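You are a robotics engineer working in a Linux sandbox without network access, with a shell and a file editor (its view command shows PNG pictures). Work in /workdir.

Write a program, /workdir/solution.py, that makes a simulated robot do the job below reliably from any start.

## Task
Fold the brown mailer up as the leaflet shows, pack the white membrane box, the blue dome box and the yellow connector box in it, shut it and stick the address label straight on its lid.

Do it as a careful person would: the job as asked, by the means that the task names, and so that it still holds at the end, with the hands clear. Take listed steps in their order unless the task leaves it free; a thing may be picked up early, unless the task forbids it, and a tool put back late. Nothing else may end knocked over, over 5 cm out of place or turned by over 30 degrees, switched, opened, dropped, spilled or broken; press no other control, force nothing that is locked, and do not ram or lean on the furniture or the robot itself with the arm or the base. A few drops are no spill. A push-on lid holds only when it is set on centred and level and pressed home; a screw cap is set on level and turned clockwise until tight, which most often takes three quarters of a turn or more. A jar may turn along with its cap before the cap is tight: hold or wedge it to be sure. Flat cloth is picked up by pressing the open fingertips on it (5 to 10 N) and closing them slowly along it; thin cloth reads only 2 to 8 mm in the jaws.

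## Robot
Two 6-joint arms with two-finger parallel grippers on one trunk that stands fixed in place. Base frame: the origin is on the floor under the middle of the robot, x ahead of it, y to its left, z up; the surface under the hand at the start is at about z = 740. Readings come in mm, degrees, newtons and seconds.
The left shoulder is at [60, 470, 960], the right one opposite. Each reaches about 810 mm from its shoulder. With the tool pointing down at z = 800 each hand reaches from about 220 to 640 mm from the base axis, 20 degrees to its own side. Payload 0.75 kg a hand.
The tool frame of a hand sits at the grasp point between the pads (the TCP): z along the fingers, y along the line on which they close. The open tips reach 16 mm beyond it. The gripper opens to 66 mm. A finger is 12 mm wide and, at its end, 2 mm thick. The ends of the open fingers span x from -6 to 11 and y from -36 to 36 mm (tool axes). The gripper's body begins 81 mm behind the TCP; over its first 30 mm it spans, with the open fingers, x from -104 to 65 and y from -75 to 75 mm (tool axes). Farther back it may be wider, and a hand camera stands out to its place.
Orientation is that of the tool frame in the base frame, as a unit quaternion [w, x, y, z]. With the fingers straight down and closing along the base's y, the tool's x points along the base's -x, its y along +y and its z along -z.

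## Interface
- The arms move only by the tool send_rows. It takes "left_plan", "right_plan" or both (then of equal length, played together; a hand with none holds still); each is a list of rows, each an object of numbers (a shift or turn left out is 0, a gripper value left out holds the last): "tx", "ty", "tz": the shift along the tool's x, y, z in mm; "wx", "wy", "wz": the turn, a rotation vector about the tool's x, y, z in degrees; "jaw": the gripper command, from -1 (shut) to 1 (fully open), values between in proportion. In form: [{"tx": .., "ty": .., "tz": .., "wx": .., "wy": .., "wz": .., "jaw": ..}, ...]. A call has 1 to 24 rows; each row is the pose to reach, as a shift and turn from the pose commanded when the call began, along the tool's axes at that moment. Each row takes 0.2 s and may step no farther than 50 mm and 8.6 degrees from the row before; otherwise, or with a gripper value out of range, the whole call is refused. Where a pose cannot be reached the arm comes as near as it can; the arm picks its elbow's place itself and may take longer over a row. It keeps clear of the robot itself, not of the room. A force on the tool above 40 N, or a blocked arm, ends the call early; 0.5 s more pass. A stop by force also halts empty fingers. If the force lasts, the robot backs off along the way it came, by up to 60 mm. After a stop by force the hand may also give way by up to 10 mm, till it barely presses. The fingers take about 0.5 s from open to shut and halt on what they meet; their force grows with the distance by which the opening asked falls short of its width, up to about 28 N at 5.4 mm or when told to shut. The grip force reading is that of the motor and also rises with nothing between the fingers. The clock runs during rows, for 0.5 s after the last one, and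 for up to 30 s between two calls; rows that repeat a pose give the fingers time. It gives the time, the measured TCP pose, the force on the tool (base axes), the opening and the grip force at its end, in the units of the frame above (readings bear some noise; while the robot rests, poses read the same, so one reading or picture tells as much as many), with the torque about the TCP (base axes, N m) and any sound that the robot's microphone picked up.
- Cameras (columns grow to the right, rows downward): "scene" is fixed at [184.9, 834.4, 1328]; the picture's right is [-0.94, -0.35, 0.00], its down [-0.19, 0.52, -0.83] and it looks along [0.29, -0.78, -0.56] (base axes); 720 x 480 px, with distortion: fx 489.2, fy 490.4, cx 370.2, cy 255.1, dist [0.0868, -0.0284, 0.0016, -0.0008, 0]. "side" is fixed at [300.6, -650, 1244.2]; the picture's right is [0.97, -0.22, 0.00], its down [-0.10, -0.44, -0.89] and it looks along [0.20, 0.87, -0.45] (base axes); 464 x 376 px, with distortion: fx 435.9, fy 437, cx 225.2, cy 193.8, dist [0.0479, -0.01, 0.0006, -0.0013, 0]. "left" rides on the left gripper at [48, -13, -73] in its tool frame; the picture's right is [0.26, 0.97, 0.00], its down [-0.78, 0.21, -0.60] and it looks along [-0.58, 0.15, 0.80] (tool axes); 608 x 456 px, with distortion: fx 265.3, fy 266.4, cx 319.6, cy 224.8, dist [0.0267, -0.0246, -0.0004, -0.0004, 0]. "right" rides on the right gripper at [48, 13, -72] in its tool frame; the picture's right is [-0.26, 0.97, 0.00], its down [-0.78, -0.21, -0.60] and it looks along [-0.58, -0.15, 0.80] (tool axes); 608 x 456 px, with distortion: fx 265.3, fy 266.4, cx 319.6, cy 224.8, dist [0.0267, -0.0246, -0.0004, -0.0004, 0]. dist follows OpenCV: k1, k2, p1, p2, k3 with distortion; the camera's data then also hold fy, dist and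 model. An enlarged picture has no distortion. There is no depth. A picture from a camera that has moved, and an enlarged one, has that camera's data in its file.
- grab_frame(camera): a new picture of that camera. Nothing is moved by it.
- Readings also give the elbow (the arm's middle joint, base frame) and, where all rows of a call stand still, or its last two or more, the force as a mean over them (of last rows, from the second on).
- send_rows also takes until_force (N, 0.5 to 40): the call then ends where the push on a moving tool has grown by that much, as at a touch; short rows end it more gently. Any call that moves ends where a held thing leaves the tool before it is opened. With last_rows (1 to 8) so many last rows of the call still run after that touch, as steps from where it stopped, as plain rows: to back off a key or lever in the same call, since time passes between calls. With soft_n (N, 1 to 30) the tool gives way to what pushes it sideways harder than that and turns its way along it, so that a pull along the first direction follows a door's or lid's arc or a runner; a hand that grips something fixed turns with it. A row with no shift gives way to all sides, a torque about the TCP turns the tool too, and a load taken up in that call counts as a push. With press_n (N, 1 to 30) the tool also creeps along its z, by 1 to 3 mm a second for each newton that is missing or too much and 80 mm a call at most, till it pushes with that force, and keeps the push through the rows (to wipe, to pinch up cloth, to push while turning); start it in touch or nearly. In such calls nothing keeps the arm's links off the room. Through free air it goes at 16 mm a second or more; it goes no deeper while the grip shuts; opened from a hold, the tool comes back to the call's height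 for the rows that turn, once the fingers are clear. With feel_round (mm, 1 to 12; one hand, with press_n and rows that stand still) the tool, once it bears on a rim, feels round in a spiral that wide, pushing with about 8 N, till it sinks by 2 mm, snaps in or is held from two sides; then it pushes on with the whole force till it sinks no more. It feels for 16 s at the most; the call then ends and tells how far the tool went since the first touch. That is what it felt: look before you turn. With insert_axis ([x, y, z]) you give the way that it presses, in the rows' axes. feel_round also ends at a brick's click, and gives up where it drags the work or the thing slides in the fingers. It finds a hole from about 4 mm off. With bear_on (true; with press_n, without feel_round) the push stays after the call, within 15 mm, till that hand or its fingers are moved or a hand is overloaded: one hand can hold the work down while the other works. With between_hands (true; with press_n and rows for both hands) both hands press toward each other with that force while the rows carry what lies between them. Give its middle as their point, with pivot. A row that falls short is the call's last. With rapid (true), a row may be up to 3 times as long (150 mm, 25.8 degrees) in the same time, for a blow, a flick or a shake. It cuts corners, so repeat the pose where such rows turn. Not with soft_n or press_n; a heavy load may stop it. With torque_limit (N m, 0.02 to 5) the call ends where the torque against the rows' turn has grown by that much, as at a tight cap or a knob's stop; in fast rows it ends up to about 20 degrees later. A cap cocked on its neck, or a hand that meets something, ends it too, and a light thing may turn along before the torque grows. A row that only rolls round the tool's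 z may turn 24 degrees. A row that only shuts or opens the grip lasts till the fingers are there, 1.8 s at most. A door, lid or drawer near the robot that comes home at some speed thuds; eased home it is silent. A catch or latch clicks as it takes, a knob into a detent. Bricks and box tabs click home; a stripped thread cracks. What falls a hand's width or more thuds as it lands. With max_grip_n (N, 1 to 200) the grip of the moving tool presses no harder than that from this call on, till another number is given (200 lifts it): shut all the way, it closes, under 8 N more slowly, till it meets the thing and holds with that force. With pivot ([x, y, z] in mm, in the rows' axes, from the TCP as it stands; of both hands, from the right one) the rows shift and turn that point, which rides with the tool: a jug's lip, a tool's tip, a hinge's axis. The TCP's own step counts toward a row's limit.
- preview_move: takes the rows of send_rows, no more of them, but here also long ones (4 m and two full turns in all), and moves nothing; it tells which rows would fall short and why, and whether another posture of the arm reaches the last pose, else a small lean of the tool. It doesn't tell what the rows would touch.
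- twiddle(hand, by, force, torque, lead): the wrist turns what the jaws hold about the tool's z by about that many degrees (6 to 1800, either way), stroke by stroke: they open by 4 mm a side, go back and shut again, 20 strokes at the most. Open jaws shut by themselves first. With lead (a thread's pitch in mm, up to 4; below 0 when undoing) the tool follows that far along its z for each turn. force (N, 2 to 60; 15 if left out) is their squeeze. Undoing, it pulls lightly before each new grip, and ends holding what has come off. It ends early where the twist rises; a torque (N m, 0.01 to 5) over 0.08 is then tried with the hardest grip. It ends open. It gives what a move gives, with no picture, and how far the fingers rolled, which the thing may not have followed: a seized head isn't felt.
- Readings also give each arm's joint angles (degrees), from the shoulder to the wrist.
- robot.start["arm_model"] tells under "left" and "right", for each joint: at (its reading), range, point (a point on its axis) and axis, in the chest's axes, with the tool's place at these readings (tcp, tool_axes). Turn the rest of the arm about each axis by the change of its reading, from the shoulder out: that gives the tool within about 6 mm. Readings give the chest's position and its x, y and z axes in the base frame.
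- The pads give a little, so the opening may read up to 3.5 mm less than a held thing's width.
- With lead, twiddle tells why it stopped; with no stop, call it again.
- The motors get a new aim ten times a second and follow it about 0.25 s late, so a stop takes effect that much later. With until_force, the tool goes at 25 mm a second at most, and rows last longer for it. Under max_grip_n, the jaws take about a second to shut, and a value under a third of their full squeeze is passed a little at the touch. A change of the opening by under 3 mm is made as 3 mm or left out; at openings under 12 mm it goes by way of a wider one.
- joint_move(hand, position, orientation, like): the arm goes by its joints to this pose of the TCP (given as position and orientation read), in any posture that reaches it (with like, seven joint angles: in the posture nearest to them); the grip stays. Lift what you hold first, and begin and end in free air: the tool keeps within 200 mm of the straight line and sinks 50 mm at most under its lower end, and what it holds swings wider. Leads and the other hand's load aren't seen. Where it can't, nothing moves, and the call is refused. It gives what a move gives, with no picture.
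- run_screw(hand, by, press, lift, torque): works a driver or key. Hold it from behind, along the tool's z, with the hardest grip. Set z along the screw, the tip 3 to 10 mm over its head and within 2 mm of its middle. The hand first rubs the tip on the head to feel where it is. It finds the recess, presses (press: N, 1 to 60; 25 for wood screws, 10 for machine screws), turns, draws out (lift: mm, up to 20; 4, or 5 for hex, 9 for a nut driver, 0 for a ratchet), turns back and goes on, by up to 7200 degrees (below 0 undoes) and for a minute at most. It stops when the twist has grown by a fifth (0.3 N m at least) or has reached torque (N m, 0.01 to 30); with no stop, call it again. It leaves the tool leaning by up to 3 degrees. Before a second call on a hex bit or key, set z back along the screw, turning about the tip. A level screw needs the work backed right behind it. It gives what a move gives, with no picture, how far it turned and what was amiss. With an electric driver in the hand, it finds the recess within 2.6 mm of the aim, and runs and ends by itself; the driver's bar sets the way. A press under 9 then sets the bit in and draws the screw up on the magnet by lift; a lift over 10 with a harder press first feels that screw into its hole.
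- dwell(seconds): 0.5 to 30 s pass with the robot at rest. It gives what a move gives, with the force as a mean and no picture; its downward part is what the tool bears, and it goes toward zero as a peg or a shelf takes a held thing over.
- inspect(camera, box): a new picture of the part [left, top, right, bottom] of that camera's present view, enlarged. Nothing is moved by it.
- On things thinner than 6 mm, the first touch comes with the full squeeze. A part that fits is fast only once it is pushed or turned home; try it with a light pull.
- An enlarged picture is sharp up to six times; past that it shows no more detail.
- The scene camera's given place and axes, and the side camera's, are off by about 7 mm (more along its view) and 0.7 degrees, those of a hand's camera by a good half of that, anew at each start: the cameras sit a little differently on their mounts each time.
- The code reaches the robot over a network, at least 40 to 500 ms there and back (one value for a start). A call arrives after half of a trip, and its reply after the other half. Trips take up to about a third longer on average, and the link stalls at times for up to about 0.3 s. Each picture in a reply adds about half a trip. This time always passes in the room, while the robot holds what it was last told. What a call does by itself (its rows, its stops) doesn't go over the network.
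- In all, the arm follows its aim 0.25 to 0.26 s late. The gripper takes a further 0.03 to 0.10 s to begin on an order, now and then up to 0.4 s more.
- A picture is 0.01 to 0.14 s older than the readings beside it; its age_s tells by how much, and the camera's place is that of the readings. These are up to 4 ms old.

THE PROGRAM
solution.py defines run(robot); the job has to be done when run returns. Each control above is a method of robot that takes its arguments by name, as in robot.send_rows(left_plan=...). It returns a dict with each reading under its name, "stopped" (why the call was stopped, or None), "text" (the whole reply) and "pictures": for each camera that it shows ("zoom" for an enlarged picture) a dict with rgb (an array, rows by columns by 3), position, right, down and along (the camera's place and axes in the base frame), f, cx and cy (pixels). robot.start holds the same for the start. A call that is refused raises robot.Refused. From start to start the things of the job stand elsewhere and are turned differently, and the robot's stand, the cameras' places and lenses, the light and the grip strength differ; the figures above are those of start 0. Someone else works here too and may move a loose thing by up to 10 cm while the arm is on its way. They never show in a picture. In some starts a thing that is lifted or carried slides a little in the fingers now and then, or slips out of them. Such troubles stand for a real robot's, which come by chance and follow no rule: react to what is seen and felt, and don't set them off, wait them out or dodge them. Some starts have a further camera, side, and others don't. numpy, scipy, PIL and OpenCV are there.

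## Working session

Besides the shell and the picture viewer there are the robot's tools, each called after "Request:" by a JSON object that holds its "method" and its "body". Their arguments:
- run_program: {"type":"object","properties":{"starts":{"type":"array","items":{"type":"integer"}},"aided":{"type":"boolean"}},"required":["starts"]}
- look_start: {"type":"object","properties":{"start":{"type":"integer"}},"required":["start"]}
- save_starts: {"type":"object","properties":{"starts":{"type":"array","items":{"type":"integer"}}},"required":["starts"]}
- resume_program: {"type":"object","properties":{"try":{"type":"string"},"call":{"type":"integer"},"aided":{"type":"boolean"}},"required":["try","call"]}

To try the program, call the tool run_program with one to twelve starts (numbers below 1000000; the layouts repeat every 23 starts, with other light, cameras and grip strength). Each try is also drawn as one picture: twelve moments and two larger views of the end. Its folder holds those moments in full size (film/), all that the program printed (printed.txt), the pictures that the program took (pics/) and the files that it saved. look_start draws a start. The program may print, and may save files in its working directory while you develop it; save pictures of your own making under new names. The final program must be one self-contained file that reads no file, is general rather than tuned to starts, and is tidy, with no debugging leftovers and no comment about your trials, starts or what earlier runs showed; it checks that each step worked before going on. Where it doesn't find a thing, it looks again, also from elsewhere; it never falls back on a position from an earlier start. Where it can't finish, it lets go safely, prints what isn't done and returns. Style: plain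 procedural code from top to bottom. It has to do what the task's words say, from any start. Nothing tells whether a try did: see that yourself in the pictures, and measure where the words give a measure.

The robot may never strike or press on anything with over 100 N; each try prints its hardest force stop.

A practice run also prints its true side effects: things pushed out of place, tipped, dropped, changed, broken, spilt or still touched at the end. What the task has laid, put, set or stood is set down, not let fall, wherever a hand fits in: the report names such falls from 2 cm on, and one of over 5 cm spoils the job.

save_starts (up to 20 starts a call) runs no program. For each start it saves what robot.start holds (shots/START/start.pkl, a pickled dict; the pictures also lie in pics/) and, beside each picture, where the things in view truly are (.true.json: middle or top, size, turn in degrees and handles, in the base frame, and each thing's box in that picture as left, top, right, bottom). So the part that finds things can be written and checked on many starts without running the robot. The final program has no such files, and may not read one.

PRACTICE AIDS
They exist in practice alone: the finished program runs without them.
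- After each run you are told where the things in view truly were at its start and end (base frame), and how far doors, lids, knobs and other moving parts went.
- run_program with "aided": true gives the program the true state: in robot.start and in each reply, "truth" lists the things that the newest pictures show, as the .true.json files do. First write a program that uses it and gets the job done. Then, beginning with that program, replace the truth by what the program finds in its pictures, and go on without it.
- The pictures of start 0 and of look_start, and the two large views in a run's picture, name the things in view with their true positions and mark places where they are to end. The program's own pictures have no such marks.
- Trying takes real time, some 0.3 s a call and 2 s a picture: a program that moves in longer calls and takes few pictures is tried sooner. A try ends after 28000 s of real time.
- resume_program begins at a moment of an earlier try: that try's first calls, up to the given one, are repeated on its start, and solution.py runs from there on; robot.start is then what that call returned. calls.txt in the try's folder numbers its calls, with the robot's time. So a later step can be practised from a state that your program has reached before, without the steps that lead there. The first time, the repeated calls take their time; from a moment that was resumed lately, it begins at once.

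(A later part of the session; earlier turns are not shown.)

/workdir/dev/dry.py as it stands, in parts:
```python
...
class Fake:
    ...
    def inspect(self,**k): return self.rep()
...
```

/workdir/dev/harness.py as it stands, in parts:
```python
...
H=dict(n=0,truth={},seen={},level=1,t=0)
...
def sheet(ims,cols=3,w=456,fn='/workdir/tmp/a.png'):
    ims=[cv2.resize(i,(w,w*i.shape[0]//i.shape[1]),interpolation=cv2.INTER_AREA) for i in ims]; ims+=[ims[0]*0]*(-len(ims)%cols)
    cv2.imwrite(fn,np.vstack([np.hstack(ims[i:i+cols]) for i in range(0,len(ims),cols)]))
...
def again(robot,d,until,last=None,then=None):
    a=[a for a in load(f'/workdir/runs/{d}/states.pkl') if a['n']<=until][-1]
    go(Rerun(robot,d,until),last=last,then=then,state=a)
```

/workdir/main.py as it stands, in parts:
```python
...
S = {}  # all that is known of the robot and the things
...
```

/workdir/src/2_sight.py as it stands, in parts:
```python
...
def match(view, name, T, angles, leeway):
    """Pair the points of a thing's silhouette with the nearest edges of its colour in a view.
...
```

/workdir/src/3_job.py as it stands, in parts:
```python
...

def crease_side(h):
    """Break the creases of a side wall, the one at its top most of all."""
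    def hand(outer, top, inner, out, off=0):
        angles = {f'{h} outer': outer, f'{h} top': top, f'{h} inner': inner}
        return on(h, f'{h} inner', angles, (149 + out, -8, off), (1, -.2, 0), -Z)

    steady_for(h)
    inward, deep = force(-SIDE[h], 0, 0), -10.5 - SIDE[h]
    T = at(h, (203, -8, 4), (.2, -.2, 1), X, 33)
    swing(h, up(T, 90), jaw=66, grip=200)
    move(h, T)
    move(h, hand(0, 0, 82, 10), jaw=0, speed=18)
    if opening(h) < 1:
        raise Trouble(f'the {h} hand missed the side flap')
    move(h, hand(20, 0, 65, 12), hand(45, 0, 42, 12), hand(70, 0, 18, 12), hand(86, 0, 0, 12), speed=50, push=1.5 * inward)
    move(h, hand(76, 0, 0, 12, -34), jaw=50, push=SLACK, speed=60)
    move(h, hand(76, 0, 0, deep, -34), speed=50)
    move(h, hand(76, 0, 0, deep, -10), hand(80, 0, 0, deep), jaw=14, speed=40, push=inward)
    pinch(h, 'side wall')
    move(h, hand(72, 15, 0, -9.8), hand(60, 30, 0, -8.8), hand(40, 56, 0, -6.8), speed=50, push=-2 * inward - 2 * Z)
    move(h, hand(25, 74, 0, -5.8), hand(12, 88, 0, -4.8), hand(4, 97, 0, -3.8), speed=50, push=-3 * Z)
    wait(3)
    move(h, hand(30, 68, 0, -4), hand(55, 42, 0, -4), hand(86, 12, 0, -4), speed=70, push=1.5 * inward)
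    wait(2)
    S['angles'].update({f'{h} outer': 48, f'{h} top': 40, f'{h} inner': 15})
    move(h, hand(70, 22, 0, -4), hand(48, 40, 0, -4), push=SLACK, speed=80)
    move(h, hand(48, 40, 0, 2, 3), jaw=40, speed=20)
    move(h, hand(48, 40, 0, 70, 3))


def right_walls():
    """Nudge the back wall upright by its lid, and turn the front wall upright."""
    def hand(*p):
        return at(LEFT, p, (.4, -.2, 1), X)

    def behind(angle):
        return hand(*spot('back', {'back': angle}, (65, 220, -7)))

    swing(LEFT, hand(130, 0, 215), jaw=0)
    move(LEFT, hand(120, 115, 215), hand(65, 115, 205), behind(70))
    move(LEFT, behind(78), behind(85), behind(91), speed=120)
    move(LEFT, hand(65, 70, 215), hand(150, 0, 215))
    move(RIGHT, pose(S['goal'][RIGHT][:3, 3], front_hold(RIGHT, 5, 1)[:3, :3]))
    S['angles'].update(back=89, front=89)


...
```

```bash
cd /workdir; python3 dev/dry4.py "range(1,23,2)" 14 15 2>&1| grep -E "shove:1495.*right|stand_by|Error" | cut -c1-200; awk 'length>120{print FILENAME": "FNR": "length}' main.py; python3 -m pyflakes main.py 2>&1 | head; sed -n 75,215p src/2_sight.py
```

```text
13 | shove:1495>send:235 | right d405-feeder 13
main.py: 971: 127
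main.py: 1020: 121
main.py: 1072: 124
main.py: 1126: 123
main.py: 1259: 123
main.py: 1308: 126
python3.13: No module named pyflakes
FINGER = np.r_[corners((-4, 13), (-3, 5), (20,)), corners((-22, 31), (-1, 30), (-45, -72))]
GRIPPER = [corners((-30, 30), (-80, 80), (-72, -100)), corners((-120, -35), (-28, 28), (-90, -140)),
           corners((-42, 35), (-35, 35), (-96, -235))]
PLAY = .7  # pixels by which the play in the joints shifts a view
CELL = 4  # of the map of the table
MAP = np.stack(np.meshgrid(np.arange(120, 780, CELL), np.arange(-520, 600, CELL)), -1).astype(float)


def eye(view):
    """The pose of the camera that took a view."""
    h = view['hand']
    return forward(h, view['joints'] + S['offset'][h]) @ S['camera'][h] @ nudged(S['mount'][h])


def nudged(x):
    return pose(x[:3], rot(*x[3:6]))


def pixels(view, points):
    """Where points, given in the camera's frame, show in a view."""
    depth = np.maximum(points[..., 2:], 1)
    return np.clip(points[..., :2] / depth * view['focus'] + view['centre'], -9999, 9999)


def sample(image, at, outside=0):
    at = at.astype(np.float32)
    return cv2.remap(image, at[..., 0], at[..., 1], cv2.INTER_LINEAR, borderValue=outside).reshape(at.shape[:-1])


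def cover(view, solids):
    """The pixels that convex solids cover, given by their corners in the camera's frame."""
    mask = np.zeros(view['log'].shape[:2], np.float32)
    for points in solids:
        near = points[:, 2] < 8
        if near.all():
            continue
        a, b = points[near][:, None], points[~near][None]
        cuts = a + (b - a) * (8 - a[..., 2:]) / (b - a)[..., 2:]
        shown = pixels(view, np.r_[points[~near], cuts.reshape(-1, 3)])
        cv2.fillConvexPoly(mask, cv2.convexHull(np.int32(shown * 16)), 1, shift=4)
    return mask


def stated(shot):
    """The pose that a picture gives for its camera."""
    return pose(shot['position'], Rotation.from_matrix(np.c_[shot['right'], shot['down'], shot['along']]).as_matrix())


def snap(h):
    """A view from a hand's camera, with the pixels that the robot itself hides."""
    shot = S['robot'].grab_frame(camera=h)['pictures'][h]
    focus, centre = (shot['f'], shot.get('fy', shot['f'])), (shot['cx'], shot['cy'])
    K = np.array([[focus[0], 0, centre[0]], [0, focus[1], centre[1]], [0, 0, 1]])
    rgb = cv2.undistort(np.float32(shot['rgb']), K, np.array(shot.get('dist', np.zeros(5)), float))
    view = dict(hand=h, joints=inverse(h, stated(shot) @ inv(S['camera'][h]), joints(h)),
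                focus=focus, centre=centre, log=np.log(cv2.GaussianBlur(rgb, (0, 0), .7) + 10))
    solids = []
    for g in HANDS:
        upper, fore, tcp = (inv(eye(view)) @ T for T in links(g, joints(g) + S['offset'][g]))
        solids += [apply(tcp, (FINGER + (0, opening(g) / 2, 0)) * (1, s, 1)) for s in (-1, 1)]
        if g == LEFT and g in S['taken']:
            solids.append(apply(tcp, corners((-50, 58), (-opening(g) / 2, opening(g) / 2), (3, 22))))
        if g != h:
            solids += [apply(tcp, part) for part in GRIPPER + [corners((20, 72), (-28, 28), (-66, -100))]]
            solids += [apply(fore, corners((-40, 340), (-40, 40), (-30, 30))),
                       apply(upper, corners((-40, 90), (-45, 45), (-130, 330)))]
    view['hidden'] = cover(view, solids)
    view['hidden'][:4] = view['hidden'][-4:] = view['hidden'][:, :4] = view['hidden'][:, -4:] = 1
    return view


def tint(view, colour):
    """For each pixel, above 0 where it has the colour and about -1 on the bare table."""
    if colour not in view:
        r, g, b = np.moveaxis(view['log'] - S['grey'][view['hand']], -1, 0)
        warm, green, light = r - b, g - (r + b) / 2, (r + g + b) / 3
        if colour == 'brown':
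            score = np.minimum(warm, .75) / .3 - 1 - 12 * np.maximum(green - .16, 0)
        elif colour == 'yellow':
            score = np.minimum(green / .15, warm / .42) - 1
        elif colour == 'blue':
            score = np.minimum(b - g, g - r) / .11 - 1
        elif colour == 'white':
            score = light / .2 - 1 - 10 * np.maximum(np.hypot(warm - .1, 2 * green) - .2, 0)
            score = cv2.morphologyEx(score, cv2.MORPH_CLOSE, np.ones((5, 5)))  # closes the print
        else:
            grey = np.maximum(np.hypot(warm, 2 * green) / .18, abs(light) / .4)
            mat = np.maximum(np.hypot(warm + .42, 2 * green - .52) / .25, abs(light + .2) / .4)
            score = 1 - np.minimum(grey, mat)
        view[colour] = np.clip(score, -1.2, 1.5).astype(np.float32)
    return view[colour]


def chart(views, image_of, z):
    """A map of the level z: the mean of what the views show there, and 0 where none does."""
    total, count = 0, 0
    for view in views:
        at = pixels(view, apply(inv(eye(view)), np.dstack([MAP, np.full(MAP.shape[:2], z)])))
        seen = sample(view['hidden'], at, 1) == 0
        total, count = total + seen * sample(image_of(view), at), count + seen
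    return np.float32(total / np.maximum(count, 1))


def balance(view):
    """Learn how the bare table looks in a camera."""
    shades = np.dstack([chart([view], lambda v: v['log'][..., k].copy(), TABLE) for k in range(3)])
    shades = shades[(abs(MAP - (450, 0)) < (160, 420)).all(-1)]
    shades = shades[(shades.min(1) > 3.9) & (np.ptp(shades, axis=1) < .33)]
    if len(shades) < 200:
        raise Trouble('the table is not in view')
    S['grey'][view['hand']] = np.median(shades, 0)


def around(T, radius):
    return norm(MAP - T[:2, 3], axis=-1) < radius


def search(views, name, z, cells, yaws):
    """The pose, of those given, at which a thing's outline best matches the views, and how well (up to 1)."""
    model = SHAPES[name]
    image = chart(views, lambda view: np.clip(2 * tint(view, model['colour']), -1, 1), z + model['thickness'])
    outlines = [np.array(panel[3], float) for panel in model['panels'].values()]
    size = int(max(norm(o, axis=1).max() for o in outlines) / CELL) + 4
    best = (None, -99)
    for yaw in yaws:
        inside = np.zeros((2 * size + 1,) * 2, np.float32)
        for outline in outlines:
            cv2.fillPoly(inside, [np.int32((outline @ rot(z=yaw)[:2, :2].T / CELL + size) * 16)], 1, shift=4)
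        ring = cv2.dilate(inside, np.ones((5, 5))) - inside
        score = cv2.filter2D(image, -1, inside / inside.sum() - ring / ring.sum(), borderType=cv2.BORDER_CONSTANT)
        _, top, _, (i, j) = cv2.minMaxLoc(np.where(cells, score / 2, -9))
        if top > best[1]:
            best = (flat(*MAP[j, i], yaw, z), top)
    return best


def match(view, name, T, angles, leeway):
    """Pair the points of a thing's silhouette with the nearest edges of its colour in a view.

    Gives the points, their panels, the edges' pixels and normals, and how many points were in view.
    """
```

```bash
cd /workdir; grep -E "ri=-|front=9[5-9]" runs/112_start60/full.txt | cut -c1-170 | head; echo; grep -E "rbe=" runs/112_start46/full.txt | cut -c1-170 | head -12
```

```text
#294 370 fold_ear:1214>send:228 r110,34,55 e16,16,-15 w0/25 F6,0,-6 367,140,759,-86,18 front=99 lo=3 rbe=42 ro=-2 rw=1
#441 577 lock_side:1297>send:228 r129,8,46 e4,8,4 w49/0 F-3,-8,11 369,108,741,-89,0 lfe=90 rfe=87 ri=-9 ro=64 rt=68
#442 579 lock_side:1297>send:228 r106,14,47 e11,14,0 w49/0 F-4,-16,6 373,111,741,-86,0 rbe=99 rfe=98 ri=-45 ro=91 rt=47
#445 583 lock_side:1297>send:228 r90,25,54 e7,33,18 w26/0 F3,-7,12 380,117,741,-83,0 rbe=98 rfe=96 ri=-40 rt=61
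#446 584 lock_side:1297>send:228 r90,23,55 e3,31,21 w19/1 F5,-6,13 379,116,741,-84,0 rbe=95 rfe=89 ri=-38 ro=88 rt=66

#336 460 back_wall:1109>send:228 r154,42,130 e4,2,0 w0/18  rbe=-6
#338 464 back_wall:1115>send:228 l-25,-83,61 e0,-0,-1 w2/26 r25,-2,35 e-0,-3,-3 w0/18 F3,2,12 407,107,741,-88,0 back=143 lid=18 rbe=-14 tuck=-18
#339 466 back_wall:1115>send:228 l-25,-85,56 e0,-1,-3 w2/26 r25,-4,32 e-0,-3,-3 w0/18 F5,3,19  back=148 lid=16 rbe=-24 tuck=-19
#340 468 back_wall:1115>send:228 l-25,-86,56 e0,0,-1 w2/26 r24,-5,30 e-1,-2,-2 w0/18 F-0,-2,20  back=151 lid=11 rbe=-34
#341 470 back_wall:1115>send:228 l-25,-87,56 e0,-0,0 w2/26 r25,-7,28 e-0,-3,-3 w0/19 F-0,-1,18  back=154 lid=6 rbe=-48 tuck=-16
#342 472 back_wall:1115>send:228 l-25,-88,54 e-0,-1,-2 w2/25 r25,-8,26 e-0,-4,-5 w0/18 F5,4,12 406,107,741,-88,0 back=157 lid=3 rbe=-61
#343 475 carry_out:1702>back_wall:1117  back=159 lid=-0 rbe=-68
#344 477 back_wall:1119>send:228 l-24,-55,105 e1,0,-0 w2/26 r28,7,50 e3,1,-4 w0/19 406,105,741,-89,0 back=132 lid=3 rbe=-35 tuck=-6
#367 509 fold_ear:1211>send:228 r118,32,22 e1,1,-2 w0/20 F6,3,-3 355,135,742,-90,0 front=81 rbe=45
#368 511 fold_ear:1212>send:228 r93,82,25 e33,46,1 w0/20 F1,-16,4 376,156,744,-74,1 front=85 lo=2 rbe=47 ro=-6 rw=20
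#369 514 fold_ears:1226>fold_ear:1213 369,150,741,-80,0 back=90 front=82 rbe=121 ro=0 rw=14
#370 516 fold_ear:1214>send:228 r95,16,68 e1,-1,-2 w0/21 369,149,741,-80,0 rbe=67
```

```bash
cd /workdir; awk '/== fold the front wall/,/== crease the right/' runs/112_start60/full.txt | cut -c1-170 | sed -n 12,42p; echo; sed -n '/^#364/,/^#376/p' runs/112_start46/full.txt | cut -c1-170;  echo; sed -n '/^#436/,/^#475/p' runs/112_start60/full.txt | cut -c1-150
```

```text
#286 358 peer:1143>send:228 r207,-22,150 e-3,-2,-0 w66/0 
#288 front_wall:1156 LOOK 0.89/169 was 2.7,0.1,0.6 is 0.2,3.1,0.4 front=81+1
#289 360 fold_ears:1225>send:228 r168,-22,111 e-2,-2,1 w0/25  ri=45
#290 362 fold_ear:1209>send:228 r113,87,22 e-0,-2,1 w0/25 
#291 364 fold_ear:1211>send:228 r119,35,22 e2,4,-3 w0/25 364,131,742,-90,0 rbe=36
#292 366 fold_ear:1212>send:228 r94,85,25 e34,48,1 w0/25 F0,-16,4 385,151,744,-75,2 front=84 ro=-6 rw=10
#293 369 fold_ears:1226>fold_ear:1213 385,152,744,-75,1
#294 370 fold_ear:1214>send:228 r110,34,55 e16,16,-15 w0/25 F6,0,-6 367,140,759,-86,18 front=99 lo=3 rbe=42 ro=-2 rw=1
#295 371 fold_ears:1227>send:228 r170,-7,107 e-0,3,-3 w0/25 366,137,742,-88,0 back=88 front=82 li=41 lo=1
#296 372 stay:777>send:228 r170,-10,107 e0,-0,-3 w66/0 366,137,741,-88,0
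#298 fold_ears:1229 LOOK 0.93/137 was -0.8,-2.9,-1.6 is 0.4,1.5,-0.5 li=41+4 rbe=~9
#299 374 fold_ears:1225>send:228 r169,-22,108 e-1,-2,-2 w0/25 366,136,741,-88,0
#300 376 fold_ear:1209>send:228 r120,68,22 e-2,0,0 w0/25 366,136,741,-89,0 rbe=8 ro=1
#301 378 fold_ear:1211>send:228 r118,33,21 e1,2,-3 w0/24 366,136,742,-89,0 rbe=42
#302 380 fold_ear:1212>send:228 r94,83,24 e34,46,0 w0/24 F-0,-16,4 386,155,744,-74,1 front=84 rbe=45 ro=-5 rw=14
#303 383 fold_ears:1226>fold_ear:1213 386,156,744,-74,1 rw=16
#304 384 fold_ear:1214>send:228 r94,14,67 e0,-3,-3 w0/25 374,144,742,-83,0 front=83 rbe=37 ro=0 rw=7
#305 385 fold_ears:1227>send:228 r173,-10,107 e3,0,-3 w0/24  back=92
#306 386 stay:777>send:228 r171,-12,110 e1,-2,-0 w66/0 374,143,741,-83,0
#308 fold_ears:1229 LOOK 0.93/160 was -7.6,-4.5,-5.5 is 0.3,2.5,-0.5 li=41+5 rbe=~39 rw=7-7
#309 388 fold_ears:1225>send:228 r172,-20,109 e2,-0,-1 w0/25 374,143,741,-84,0
#310 390 fold_ear:1209>send:228 r121,67,23 e-1,-1,0 w0/25 
#311 392 fold_ear:1211>send:228 r114,26,19 e1,-0,-5 w0/25 374,143,742,-84,0 rbe=55 rw=11
#312 394 fold_ear:1212>send:228 r57,35,26 e-2,-2,2 w0/25 374,143,741,-84,0 back=78 lid=-2 rbe=167 rw=36
#313 397 fold_ears:1226>fold_ear:1213 374,142,741,-84,0
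#314 398 fold_ear:1214>send:228 r95,19,67 e1,2,-3 w0/25  rbe=96
#315 399 fold_ears:1227>send:228 r171,-8,107 e1,2,-3 w0/25 
#316 400 stay:777>send:228 r171,-10,107 e1,0,-3 w66/0 
#318 fold_ears:1229 LOOK 0.86/132 was 0.3,3.5,0.5 is -0.5,1.6,-0.3 lbe=-35+7 li=41+6 rbe=~102 rw=36-36
#319 404 fold_ears:1225>send:228 r170,-19,111 e-0,1,1 w0/24 373,142,741,-84,0
#320 405 fold_ear:1209>send:228 r121,-69,22 e-1,0,1 w0/24 373,141,741,-85,0 rbe=95

#364 front_wall:1156 LOOK 0.91/164 was 1.4,-2.9,-0.1 is -1.6,3.1,0.2 front=81+1
#365 505 fold_ears:1225>send:228 r172,-19,110 e2,1,0 w0/21  ri=49
#366 507 fold_ear:1209>send:228 r113,89,21 e-0,0,-0 w0/20 
#367 509 fold_ear:1211>send:228 r118,32,22 e1,1,-2 w0/20 F6,3,-3 355,135,742,-90,0 front=81 rbe=45
#368 511 fold_ear:1212>send:228 r93,82,25 e33,46,1 w0/20 F1,-16,4 376,156,744,-74,1 front=85 lo=2 rbe=47 ro=-6 rw=20
#369 514 fold_ears:1226>fold_ear:1213 369,150,741,-80,0 back=90 front=82 rbe=121 ro=0 rw=14
#370 516 fold_ear:1214>send:228 r95,16,68 e1,-1,-2 w0/21 369,149,741,-80,0 rbe=67
#371 517 fold_ears:1227>send:228 r171,-10,108 e1,0,-2 w0/20 
#372 518 stay:777>send:228 r171,-12,109 e1,-2,-1 w66/0 368,149,741,-80,0
#374 fold_ears:1229 LOOK 0.96/194 was -14.6,-10.9,-9.8 is 0.5,1.6,-0.5 rbe=~115 rw=14-14
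#375 522 fold_ears:1225>send:228 r170,-19,110 e0,1,0 w0/20 368,148,741,-81,0
#376 524 fold_ear:1209>send:228 r123,-69,22 e0,-0,1 w0/20 

#436 572 stay:777>send:228 l-92,-22,33 e-2,-2,-3 w8/32 F-1,-0,12 367,106,741,-89,0
#437 573 lock_side:1292>send:228 r177,-2,124 e-1,-2,0 w10/0 
#439 lock_side:1293 LOOK 0.98/199 was 3.0,-3.9,-0.4 is 1.2,-0.9,-1.2 lfe=90+7 li=100-10 lt=81+14 ri=18-5 rt=35+6 rw=36-36
#440 576 lock_side:1294>send:228 r143,-2,53 e0,-2,-0 w10/0  ro=42
#441 577 lock_side:1297>send:228 r129,8,46 e4,8,4 w49/0 F-3,-8,11 369,108,741,-89,0 lfe=90 rfe=87 ri=-9 ro=64 rt=68
#442 579 lock_side:1297>send:228 r106,14,47 e11,14,0 w49/0 F-4,-16,6 373,111,741,-86,0 rbe=99 rfe=98 ri=-45 ro=91 rt=47
#443 581 lock_side:1297>send:228 r96,26,49 e19,27,3 w40/0 F-0,-15,6 380,117,741,-83,0 rbe=109 rfe=108 rt=54
#444 582 lock_side:1297>send:228 r93,25,51 e14,30,11 w34/0 F-1,-14,12 381,117,741,-83,0 rbe=106 rfe=105 rt=57
#445 583 lock_side:1297>send:228 r90,25,54 e7,33,18 w26/0 F3,-7,12 380,117,741,-83,0 rbe=98 rfe=96 ri=-40 rt=61
#446 584 lock_side:1297>send:228 r90,23,55 e3,31,21 w19/1 F5,-6,13 379,116,741,-84,0 rbe=95 rfe=89 ri=-38 ro=88 rt=66
#447 586 lock_side:1298>send:228 r76,-7,25 e-5,1,6 w27/2 F-2,-6,3 373,113,741,-88,0 rbe=90 ri=48 ro=90 rt=98
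#448 587 lock_side:1299>send:228 r87,-11,26 e-3,-3,-0 w9/7 F4,9,-1 371,111,741,-89,0 ri=110 rt=70
#449 588 stay:777>send:228 r87,-12,28 e-3,-4,2 w8/21 371,110,742,-89,1
#450 590 lock_side:1301>send:228 r87,-12,24 e-3,-4,2 w9/22 F-3,-3,27 370,110,741,-89,0 ri=98 rt=83 heard: click
#451 591 lock_side:1302>send:228 r87,-11,20 e-3,-3,2 w9/23 F1,4,31  ri=86 rt=94
#452 592 lock_side:1303>send:228 r87,-11,20 e0,0,-0 w9/21 
#453 593 stay:777>send:228 r87,-11,22 e-0,1,1 w40/0 
#454 594 rise:781>send:228 r88,-12,117 e1,-1,-3 w66/0  rw=80
#456 lock_side:1307 LOOK 0.92/89 was -1.8,-4.9,-1.2 is 1.8,-0.7,0.3 lfe=90+7 li=100-10 lt=81+14 ri=~90 ro=~89 rt=93-3 rw=80-80
== fold the right wing #456 594s cpu 20
#457 596 fold_wing:1379>send:228 r71,-29,178 e1,1,-2 w36/0  back=89
#459 fold_wing:1380 LOOK 0.97/108 was 1.8,-0.7,0.3 is 1.1,-0.7,0.1 lfe=90+7 li=100-10 lt=81+12 rw=80-80
#460 598 fold_wing:1384>send:228 r151,1,169 e1,1,-1 w36/0 371,110,741,-89,0
#461 599 fold_wing:1386>send:228 r123,53,156 e3,2,-0 w36/0 
#462 600 fold_wing:1387>send:228 r108,50,109 e1,0,1 w36/0 
#463 602 stay:777>send:228 r108,51,108 e1,1,-0 w0/23 
#464 604 fold_wing:1389>send:228 r76,27,113 e-0,1,4 w0/23 F-5,-8,2  lid=-3 rw=127
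#465 607 right_wing:1407>fold_wing:1390 372,110,742,-88,1 rw=124
#466 608 fold_wing:1391>send:228 r96,30,105 e1,1,-4 w0/24 F5,7,-1 372,110,741,-88,0 rw=91
#467 610 stay:777>send:228 r98,30,104 e2,1,-4 w24/0 F4,7,-1 372,110,742,-88,0 rw=112
#468 611 fold_wing:1393>send:228 r100,22,154 e-2,2,1 w24/0 372,110,741,-88,0 rw=80
#469 612 fold_wing:1395>send:228 r147,47,127 e1,2,-4 w35/0 
#470 613 fold_wing:1396>send:228 r126,44,108 e1,-1,-1 w35/0 
#471 615 fold_wing:1398>send:228 r85,46,109 e-0,1,0 w35/0 372,110,742,-88,0 lid=0 rw=97
#472 616 fold_wing:1398>send:228 r67,42,109 e-1,-4,0 w32/0  lid=-2 rw=130
#473 617 fold_wing:1398>send:228 r60,45,108 e-0,-2,-1 w22/0 F-5,-6,1  rw=148
#474 619 fold_wing:1399>send:228 r58,49,110 e-2,0,1 w6/8  rw=172
#475 620 fold_wing:1400>send:228 r69,43,106 e-1,-2,-3 w35/0  rw=126
```

```bash
cd /workdir; cat > dev/bigerr.py <<'EOF'
import sys,glob,re,collections
import numpy as np
lim=float(sys.argv[1]); C=collections.defaultdict(list)
for n in sys.argv[2:]:
  for d in sorted(glob.glob(f'/workdir/runs/{n}_*')):
    seen=set()
    for l in open(d+'/full.txt'):
        m=re.match(r'#(\d+) \d+ (\w+):(\d+)>send',l)
        if not m or m[2] in('stay','rise'): continue
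        for h,e in re.findall(r' ([lr])[-\d,]+ e([-\d,]+)',l):
            v=np.linalg.norm([float(x) for x in e.split(',')])
            if v>lim and (m[2],h) not in seen: seen.add((m[2],h)); C[m[2],h].append(f"{d.split('/')[-1].replace('_start','/')}#{m[1]}:{v:.0f}")
for k,v in C.items(): print(k,len(v),*v[:14])
EOF
python3 dev/bigerr.py 17 111 112; for d in runs/11[12]_*; do echo "${d#runs/} $(awk '/== fold the front wall/,/== crease the right/' $d/full.txt | grep -E 'front_wall.*LOOK' | cut -d' ' -f8) $(awk '/== fold the back wall/,/fold_ear/' $d/full.txt | grep -oE ' back=[0-9]+' | tail -1) $(awk '/== fold the front wall/,/== crease the right/' $d/full.txt | grep -E 'fold_ear:[0-9]+>send' | sed -n 2p | cut -d' ' -f4-)"; done
```

```text
('fold_ear', 'r') 5 111/24#297:56 111/30#302:57 111/61#315:54 112/46#368:57 112/60#292:59
('slide', 'l') 5 111/27#279:43 111/36#171:47 111/40#81:21 112/46#190:53 112/68#261:42
('prise', 'l') 1 111/40#219:20
('lock_side', 'r') 2 112/46#498:24 112/60#442:18
('pick', 'l') 1 112/60#597:20
('fold_tuck', 'r') 1 112/62#537:21
('seize', 'l') 1 112/65#212:18
('shut', 'l') 1 112/66#660:29
111_start24 1.2,4.1,-0.8  back=92 r118,32,22 e3,3,-3 w0/25 359,133,742,-90,0 rbe=40
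111_start25 -1.2,1.1,0.1  back=93 r117,29,21 e-1,-2,-3 w0/22 361,131,742,-91,0 rbe=46
111_start26 -0.7,1.9,-0.1  back=92 r115,26,20 e-2,-4,-4 w0/20  rbe=53
111_start27 -0.1,0.7,-0.4  back=89 r116,28,21 e-1,-3,-3 w0/17 365,138,742,-90,0 rbe=48
111_start30 -2.9,2.7,-0.1  back=95 r119,33,21 e2,1,-3 w0/26 359,133,742,-90,0 rbe=39
111_start32 0.7,1.7,0.1  back=90 r118,28,22 e-0,-4,-3 w0/26  rbe=44
111_start33 0.2,0.7,-0.1  back=93 r117,30,22 e-1,-2,-2 w0/16  rbe=44
111_start34 -0.0,2.7,0.3  back=92 r116,30,22 e-0,-0,-2 w0/16 364,134,742,-91,0 rbe=45
111_start36 -1.2,1.6,-0.0  back=92 r115,27,22 e-1,-2,-3 w0/16  rbe=53
111_start40 -1.5,1.6,0.1  back=93 r115,29,22 e-1,-2,-2 w0/18  rbe=51
111_start54 -0.9,1.3,-0.1  back=94 r118,34,22 e2,3,-2 w0/26 F6,4,-3 358,137,742,-90,0 rbe=40
111_start61 0.1,-0.5,0.0  back=94 r120,35,21 e3,3,-4 w0/19 360,133,742,-91,0 rbe=31
112_start46 -1.6,3.1,0.2  back=93 r118,32,22 e1,1,-2 w0/20 F6,3,-3 355,135,742,-90,0 front=81 rbe=45
112_start51 0.1,0.3,-0.4  back=92 r116,29,22 e-1,-2,-3 w0/22 F5,4,-4 364,133,742,-90,0 rbe=46
112_start52 0.6,1.0,0.2  back=94 r115,30,23 e-2,-3,-1 w0/25  rbe=46
112_start53 0.3,-0.5,-0.0  back=94 r116,29,20 e-2,-4,-4 w0/26 362,135,742,-90,0 rbe=43
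112_start58 1.8,0.7,0.2  back=94 r116,30,22 e-0,-1,-3 w0/26  rbe=43
112_start60 0.2,3.1,0.4  back=93 r119,35,22 e2,4,-3 w0/25 364,131,742,-90,0 rbe=36
112_start62 1.7,1.0,-0.0  back=92 r116,30,21 e-1,-1,-3 w0/18  rbe=43
112_start64 0.1,1.5,-0.3  back=93 r119,31,21 e2,-0,-3 w0/21 362,139,742,-90,0 rbe=41
112_start65 1.5,1.0,0.1  back=92 r116,29,21 e-1,-2,-3 w0/17 356,131,742,-91,0 rbe=43
112_start66 1.0,0.2,0.1  back=92 r116,27,20 e-0,-4,-4 w0/26 364,133,742,-91,0 rbe=45
112_start67 0.6,1.9,0.4  back=94 r119,33,22 e1,0,-2 w0/26 364,135,742,-91,0 rbe=39
112_start68 -1.9,2.4,0.0  back=93 r115,27,21 e-1,-2,-3 w0/19  rbe=53
```

```bash
cd /workdir; sed -n '/^#311/,/^#318/p' runs/111_start61/full.txt | cut -c1-170; cat > solution.py <<'EOF'
import sys
sys.path.insert(0,'/workdir/dev')
from harness import *
def run(robot):
    _move=main.move; ims=[]
    def pic():
        r=S['robot'].robot.robot.inspect(camera='right',box=[200,110,400,260]); ims.append(np.uint8(r['pictures']['zoom']['rgb'])[:,:,::-1])
    def move_(h,*goals,**k):
        fr=sys._getframe(1)
        if fr.f_code.co_name=='fold_ear' and H['n']>=313:
            b=fr.f_locals['behind']; pic()
            for a in (-15,5,25,45,70):
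                _move(h,b(a),**k); pic()
            sheet(ims,3,456,'/workdir/tmp/a.png'); raise RuntimeError('done')
        _move(h,*goals,**k)
    main.move=move_
    again(robot,'111_start61',313)
EOF
```

```text
#311 front_wall:1155 LOOK 0.94/171 was 2.8,-2.4,0.6 is 0.1,-0.5,0.0 front=81+0
#312 407 fold_ears:1224>send:228 r169,-19,112 e-1,1,2 w0/19 
#313 409 fold_ear:1208>send:228 r111,89,22 e-1,-1,1 w0/19 
#314 411 fold_ear:1210>send:228 r120,35,21 e3,3,-4 w0/19 360,133,742,-91,0 rbe=31
#315 413 fold_ear:1211>send:228 r91,81,25 e31,44,2 w0/19 F1,-15,4 380,153,744,-76,2 front=84 lo=2 rbe=41 ro=-6 rw=10
#316 416 fold_ears:1225>fold_ear:1212 380,154,744,-76,1
#317 417 fold_ear:1213>send:228 r110,32,55 e16,15,-15 w0/20 F5,2,-6 363,142,758,-86,18 front=99 ro=-2 rw=-1
#318 418 fold_ears:1226>send:228 r171,-9,107 e1,1,-3 w0/20 363,139,741,-89,0 back=87 front=81
```

```bash
cd /workdir; sed -i 's/\[200,110,400,260\]/[216,115,416,265]/' solution.py
```

```text
(no output)
```

Request:
{"method": "resume_program", "body": {"try": "111_start61", "call": 313, "aided": true}}

```text
start 61: the program ran to its end; ended at 416 s after 11 calls; force stops 0; side effects: pk box front is still touched; pk box right back ear is still touched; picture: runs/113_start61/film.png
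truly, at the start (base frame, mm): brown mailer middle [420.0, 46.0, 741.0], turned -19.0 degrees; white membrane box middle [610.0, 255.0, 748.0], turned -54.0 degrees; brown mailer inside top [421.0, 50.0, 743.0], turned -19.0 degrees; blue dome box middle [304.0, 238.0, 748.0], turned -105.0 degrees; yellow connector box middle [470.0, 370.0, 748.0], turned 154.0 degrees; address label middle [297.0, -246.0, 815.0], turned -121.0 degrees; brown mailer left lid wing middle [372.0, 215.0, 741.0], turned to 0.0 degrees (shut 90.0, open 0.0); brown mailer left front ear middle [292.0, 13.0, 741.0], turned to -0.0 degrees (shut 90.0, open 0.0); brown mailer tuck flap middle [488.0, 247.0, 741.0], turned to -0.0 degrees (shut 90.0, open 0.0); brown mailer left outer wall middle [308.0, 84.0, 741.0], turned to -0.0 degrees (shut 90.0, open 0.0); brown mailer left wall top middle [282.0, 93.0, 741.0], turned to -0.0 degrees (shut 90.0, open 0.0); brown mailer front wall middle [397.0, -23.0, 741.0], turned to 0.0 degrees (shut 90.0, open 0.0); brown mailer left back ear middle [338.0, 149.0, 741.0], turned to 0.0 degrees (shut 90.0, open 0.0); brown mailer lid middle [466.0, 183.0, 741.0], turned to -0.0 degrees (shut 90.0, open 0.0); brown mailer left inner wall middle [256.0, 101.0, 741.0], turned to -0.0 degrees (shut 90.0, open 0.0); brown mailer back wall middle [443.0, 115.0, 741.0], turned to -0.0 degrees (shut 90.0, open 0.0)
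truly, at the end (base frame, mm): brown mailer middle [359.0, 133.0, 741.0], turned -91.0 degrees; white membrane box middle [588.0, 474.0, 748.0], turned 0.0 degrees; brown mailer inside top [363.0, 133.0, 743.0], turned -91.0 degrees; blue dome box middle [591.0, 401.0, 748.0], turned 0.0 degrees; yellow connector box middle [589.0, 359.0, 748.0], turned 160.0 degrees; address label middle [297.0, -246.0, 815.0], turned -121.0 degrees; brown mailer right back ear middle [394.0, 24.0, 763.0], turned to 24.0 degrees (shut 90.0, open 0.0); brown mailer left front ear middle [310.0, 245.0, 764.0], turned to 0.1 degrees (shut 90.0, open 0.0); brown mailer right outer wall middle [357.0, 15.0, 741.0], turned to -0.1 degrees (shut 90.0, open 0.0); brown mailer right wall top middle [356.0, -13.0, 741.0], turned to 0.0 degrees (shut 90.0, open 0.0); brown mailer right inner wall middle [355.0, -34.0, 757.0], turned to 39.2 degrees (shut 90.0, open 0.0); brown mailer front wall middle [307.0, 135.0, 765.0], turned to 81.1 degrees (shut 90.0, open 0.0); brown mailer right lid wing middle [393.0, 33.0, 837.0], turned to 0.6 degrees (shut 90.0, open 0.0); brown mailer left outer wall middle [362.0, 251.0, 742.0], turned to 0.5 degrees (shut 90.0, open 0.0); brown mailer left wall top middle [363.0, 279.0, 742.0], turned to -0.1 degrees (shut 90.0, open 0.0); brown mailer right front ear middle [305.0, 24.0, 764.0], turned to 0.3 degrees (shut 90.0, open 0.0)
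truly, parts that move: brown mailer left lid wing turns from 90 (shut) to 0 (open) degrees: 0 at the start, 0 to 0.8 on the way, 0.7 at the end; brown mailer left front ear turns from 90 (shut) to 0 (open) degrees: -0 at the start, -0 to 0.1 on the way, 0.1 at the end; brown mailer tuck flap turns from 90 (shut) to 0 (open) degrees: -0 at the start, -19.5 to 88.4 on the way, 3.8 at the end; brown mailer left outer wall turns from 90 (shut) to 0 (open) degrees: -0 at the start, -0.2 to 0.9 on the way, 0.5 at the end; brown mailer left wall top turns from 90 (shut) to 0 (open) degrees: -0 at the start, -0.6 to 1.1 on the way, -0.1 at the end; brown mailer front wall turns from 90 (shut) to 0 (open) degrees: 0 at the start, 0 to 87.1 on the way, 81.1 at the end; brown mailer left back ear turns from 90 (shut) to 0 (open) degrees: 0 at the start, -37 to 0.5 on the way, -36.9 at the end; brown mailer lid turns from 90 (shut) to 0 (open) degrees: -0 at the start, -3.2 to 24.5 on the way, 1.3 at the end
```

View /workdir/tmp/a.png

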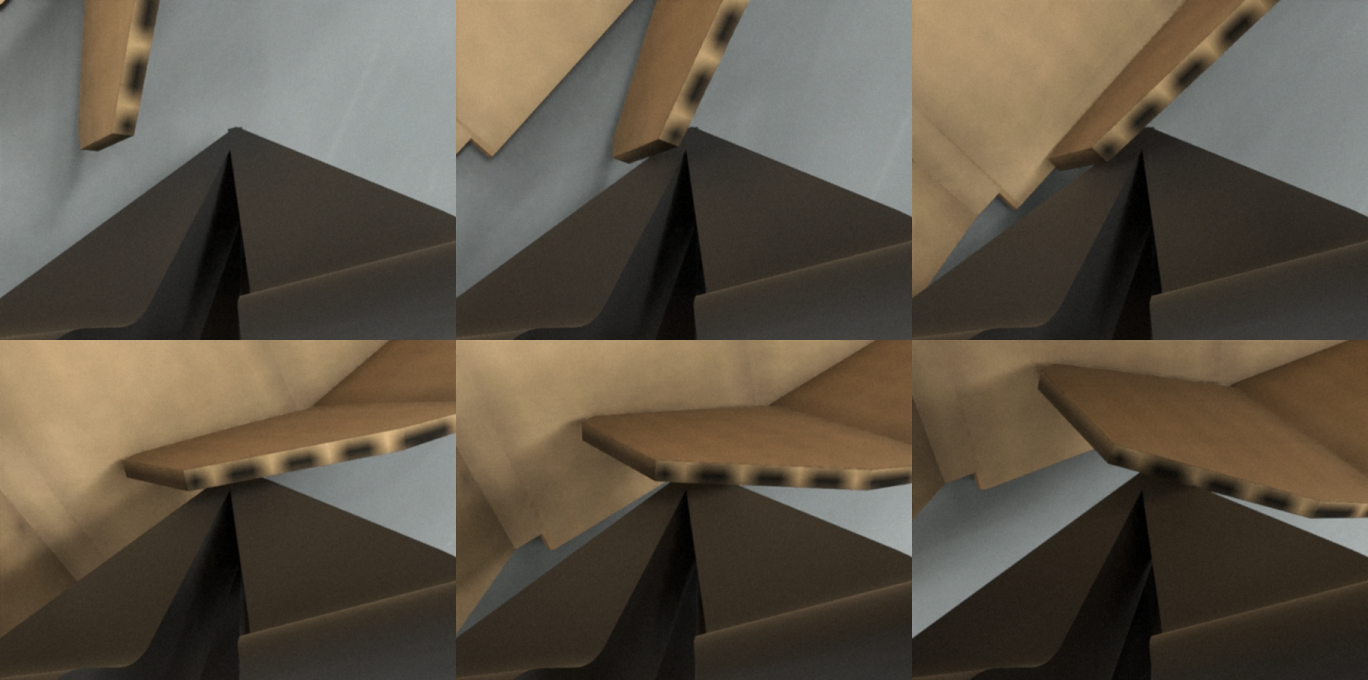

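```bash
cd /workdir; tail -9 runs/113_start61/full.txt | cut -c1-150
```

```text
#312 407 fold_ears:1236>send:235 r169,-19,112 e-1,1,2 w0/19 
#313 409 fold_ear:1220>send:235 r111,89,22 e-1,-1,1 w0/19 
#314 411 fold_ear:1222>send:235 r122,70,14 e1,-3,-8 w0/19  rbe=-23
#315 412 fold_ear:1222>send:235 r123,55,18 e-0,-2,-5 w0/20  rbe=-1
#316 413 fold_ear:1222>send:235 r120,40,20 e-2,-3,-4 w0/19  rbe=22
#317 415 fold_ear:1222>send:235 r122,37,19 e5,5,-5 w0/19 F5,3,-4 359,133,742,-91,0 rbe=24
#318 416 fold_ear:1222>send:235 r121,41,21 e14,19,-3 w0/19 359,133,741,-91,0
FAIL RuntimeError('done') carry_out:1725 fold_ears:1237 fold_ear:1222 move_:14
end #318 416s cpu 1
```

```bash
cd /workdir; for d in runs/111_* runs/112_start{46,60}; do echo "${d#runs/} $(awk '/== fold the back wall/,/== lock the right/' $d/full.txt | grep -v LOOK | grep -E ' back=[0-9]+' | sed -E 's/^#[0-9]+ [0-9]+ ([a-z_]+:[0-9]+).* back=([0-9]+).*/\1=\2/' | sed 's/back_wall/bw/;s/fold_ear/e/;s/right_walls/rw/;s/crease_side/cs/;s/lock_side/ls/' | tr '\n' ' ' | sed -E 's/.*(bw:112[12])/\1/')"; done | cut -c1-220
```

```text
111_start24 bw:1122=96 seize:1028=94 front_wall:1152=92 es:1226=83 e:1211=79 rw:1273=92 
111_start25 bw:1122=95 seize:1029=93 e:1211=81 e:1211=82 rw:1273=91 
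111_start26 bw:1122=93 seize:1029=92 e:1211=80 rw:1273=90 
111_start27 bw:1122=94 seize:1029=92 front_wall:1151=89 e:1211=82 rw:1273=92 
111_start30 bw:1122=97 seize:1029=95 es:1226=91 e:1211=80 e:1211=82 rw:1273=92 
111_start32 bw:1122=96 seize:1029=93 front_wall:1151=90 e:1211=80 e:1211=81 rw:1273=91 
111_start33 bw:1122=95 seize:1029=93 e:1211=80 e:1211=82 rw:1273=91 
111_start34 bw:1122=94 seize:1029=92 e:1211=79 rw:1273=92 
111_start36 bw:1122=95 seize:1029=92 e:1211=80 rw:1273=92 
111_start40 bw:1122=95 seize:1029=93 e:1211=82 rw:1273=92 
111_start54 bw:1122=95 seize:1029=94 e:1211=80 rw:1273=91 
111_start61 bw:1122=96 seize:1029=94 es:1226=87 e:1211=80 e:1211=82 rw:1273=92 
112_start46 stay:777=0 bw:1099=15 bw:1099=60 bw:1099=111 bw:1103=132 bw:1106=138 bw:1115=143 bw:1115=148 bw:1115=151 bw:1115=154 bw:1115=157 carry_out:1702=159 bw:1119=132 bw:1123=96 seize:1027=94 front_wall:1152=93 es:1
112_start60 bw:1099=16 bw:1099=62 bw:1101=110 bw:1103=130 bw:1106=138 bw:1115=143 bw:1115=148 bw:1115=151 bw:1115=154 bw:1115=158 carry_out:1702=160 bw:1119=133 bw:1123=95 seize:1030=93 es:1227=88 es:1227=92 e:1212=78 e:
```

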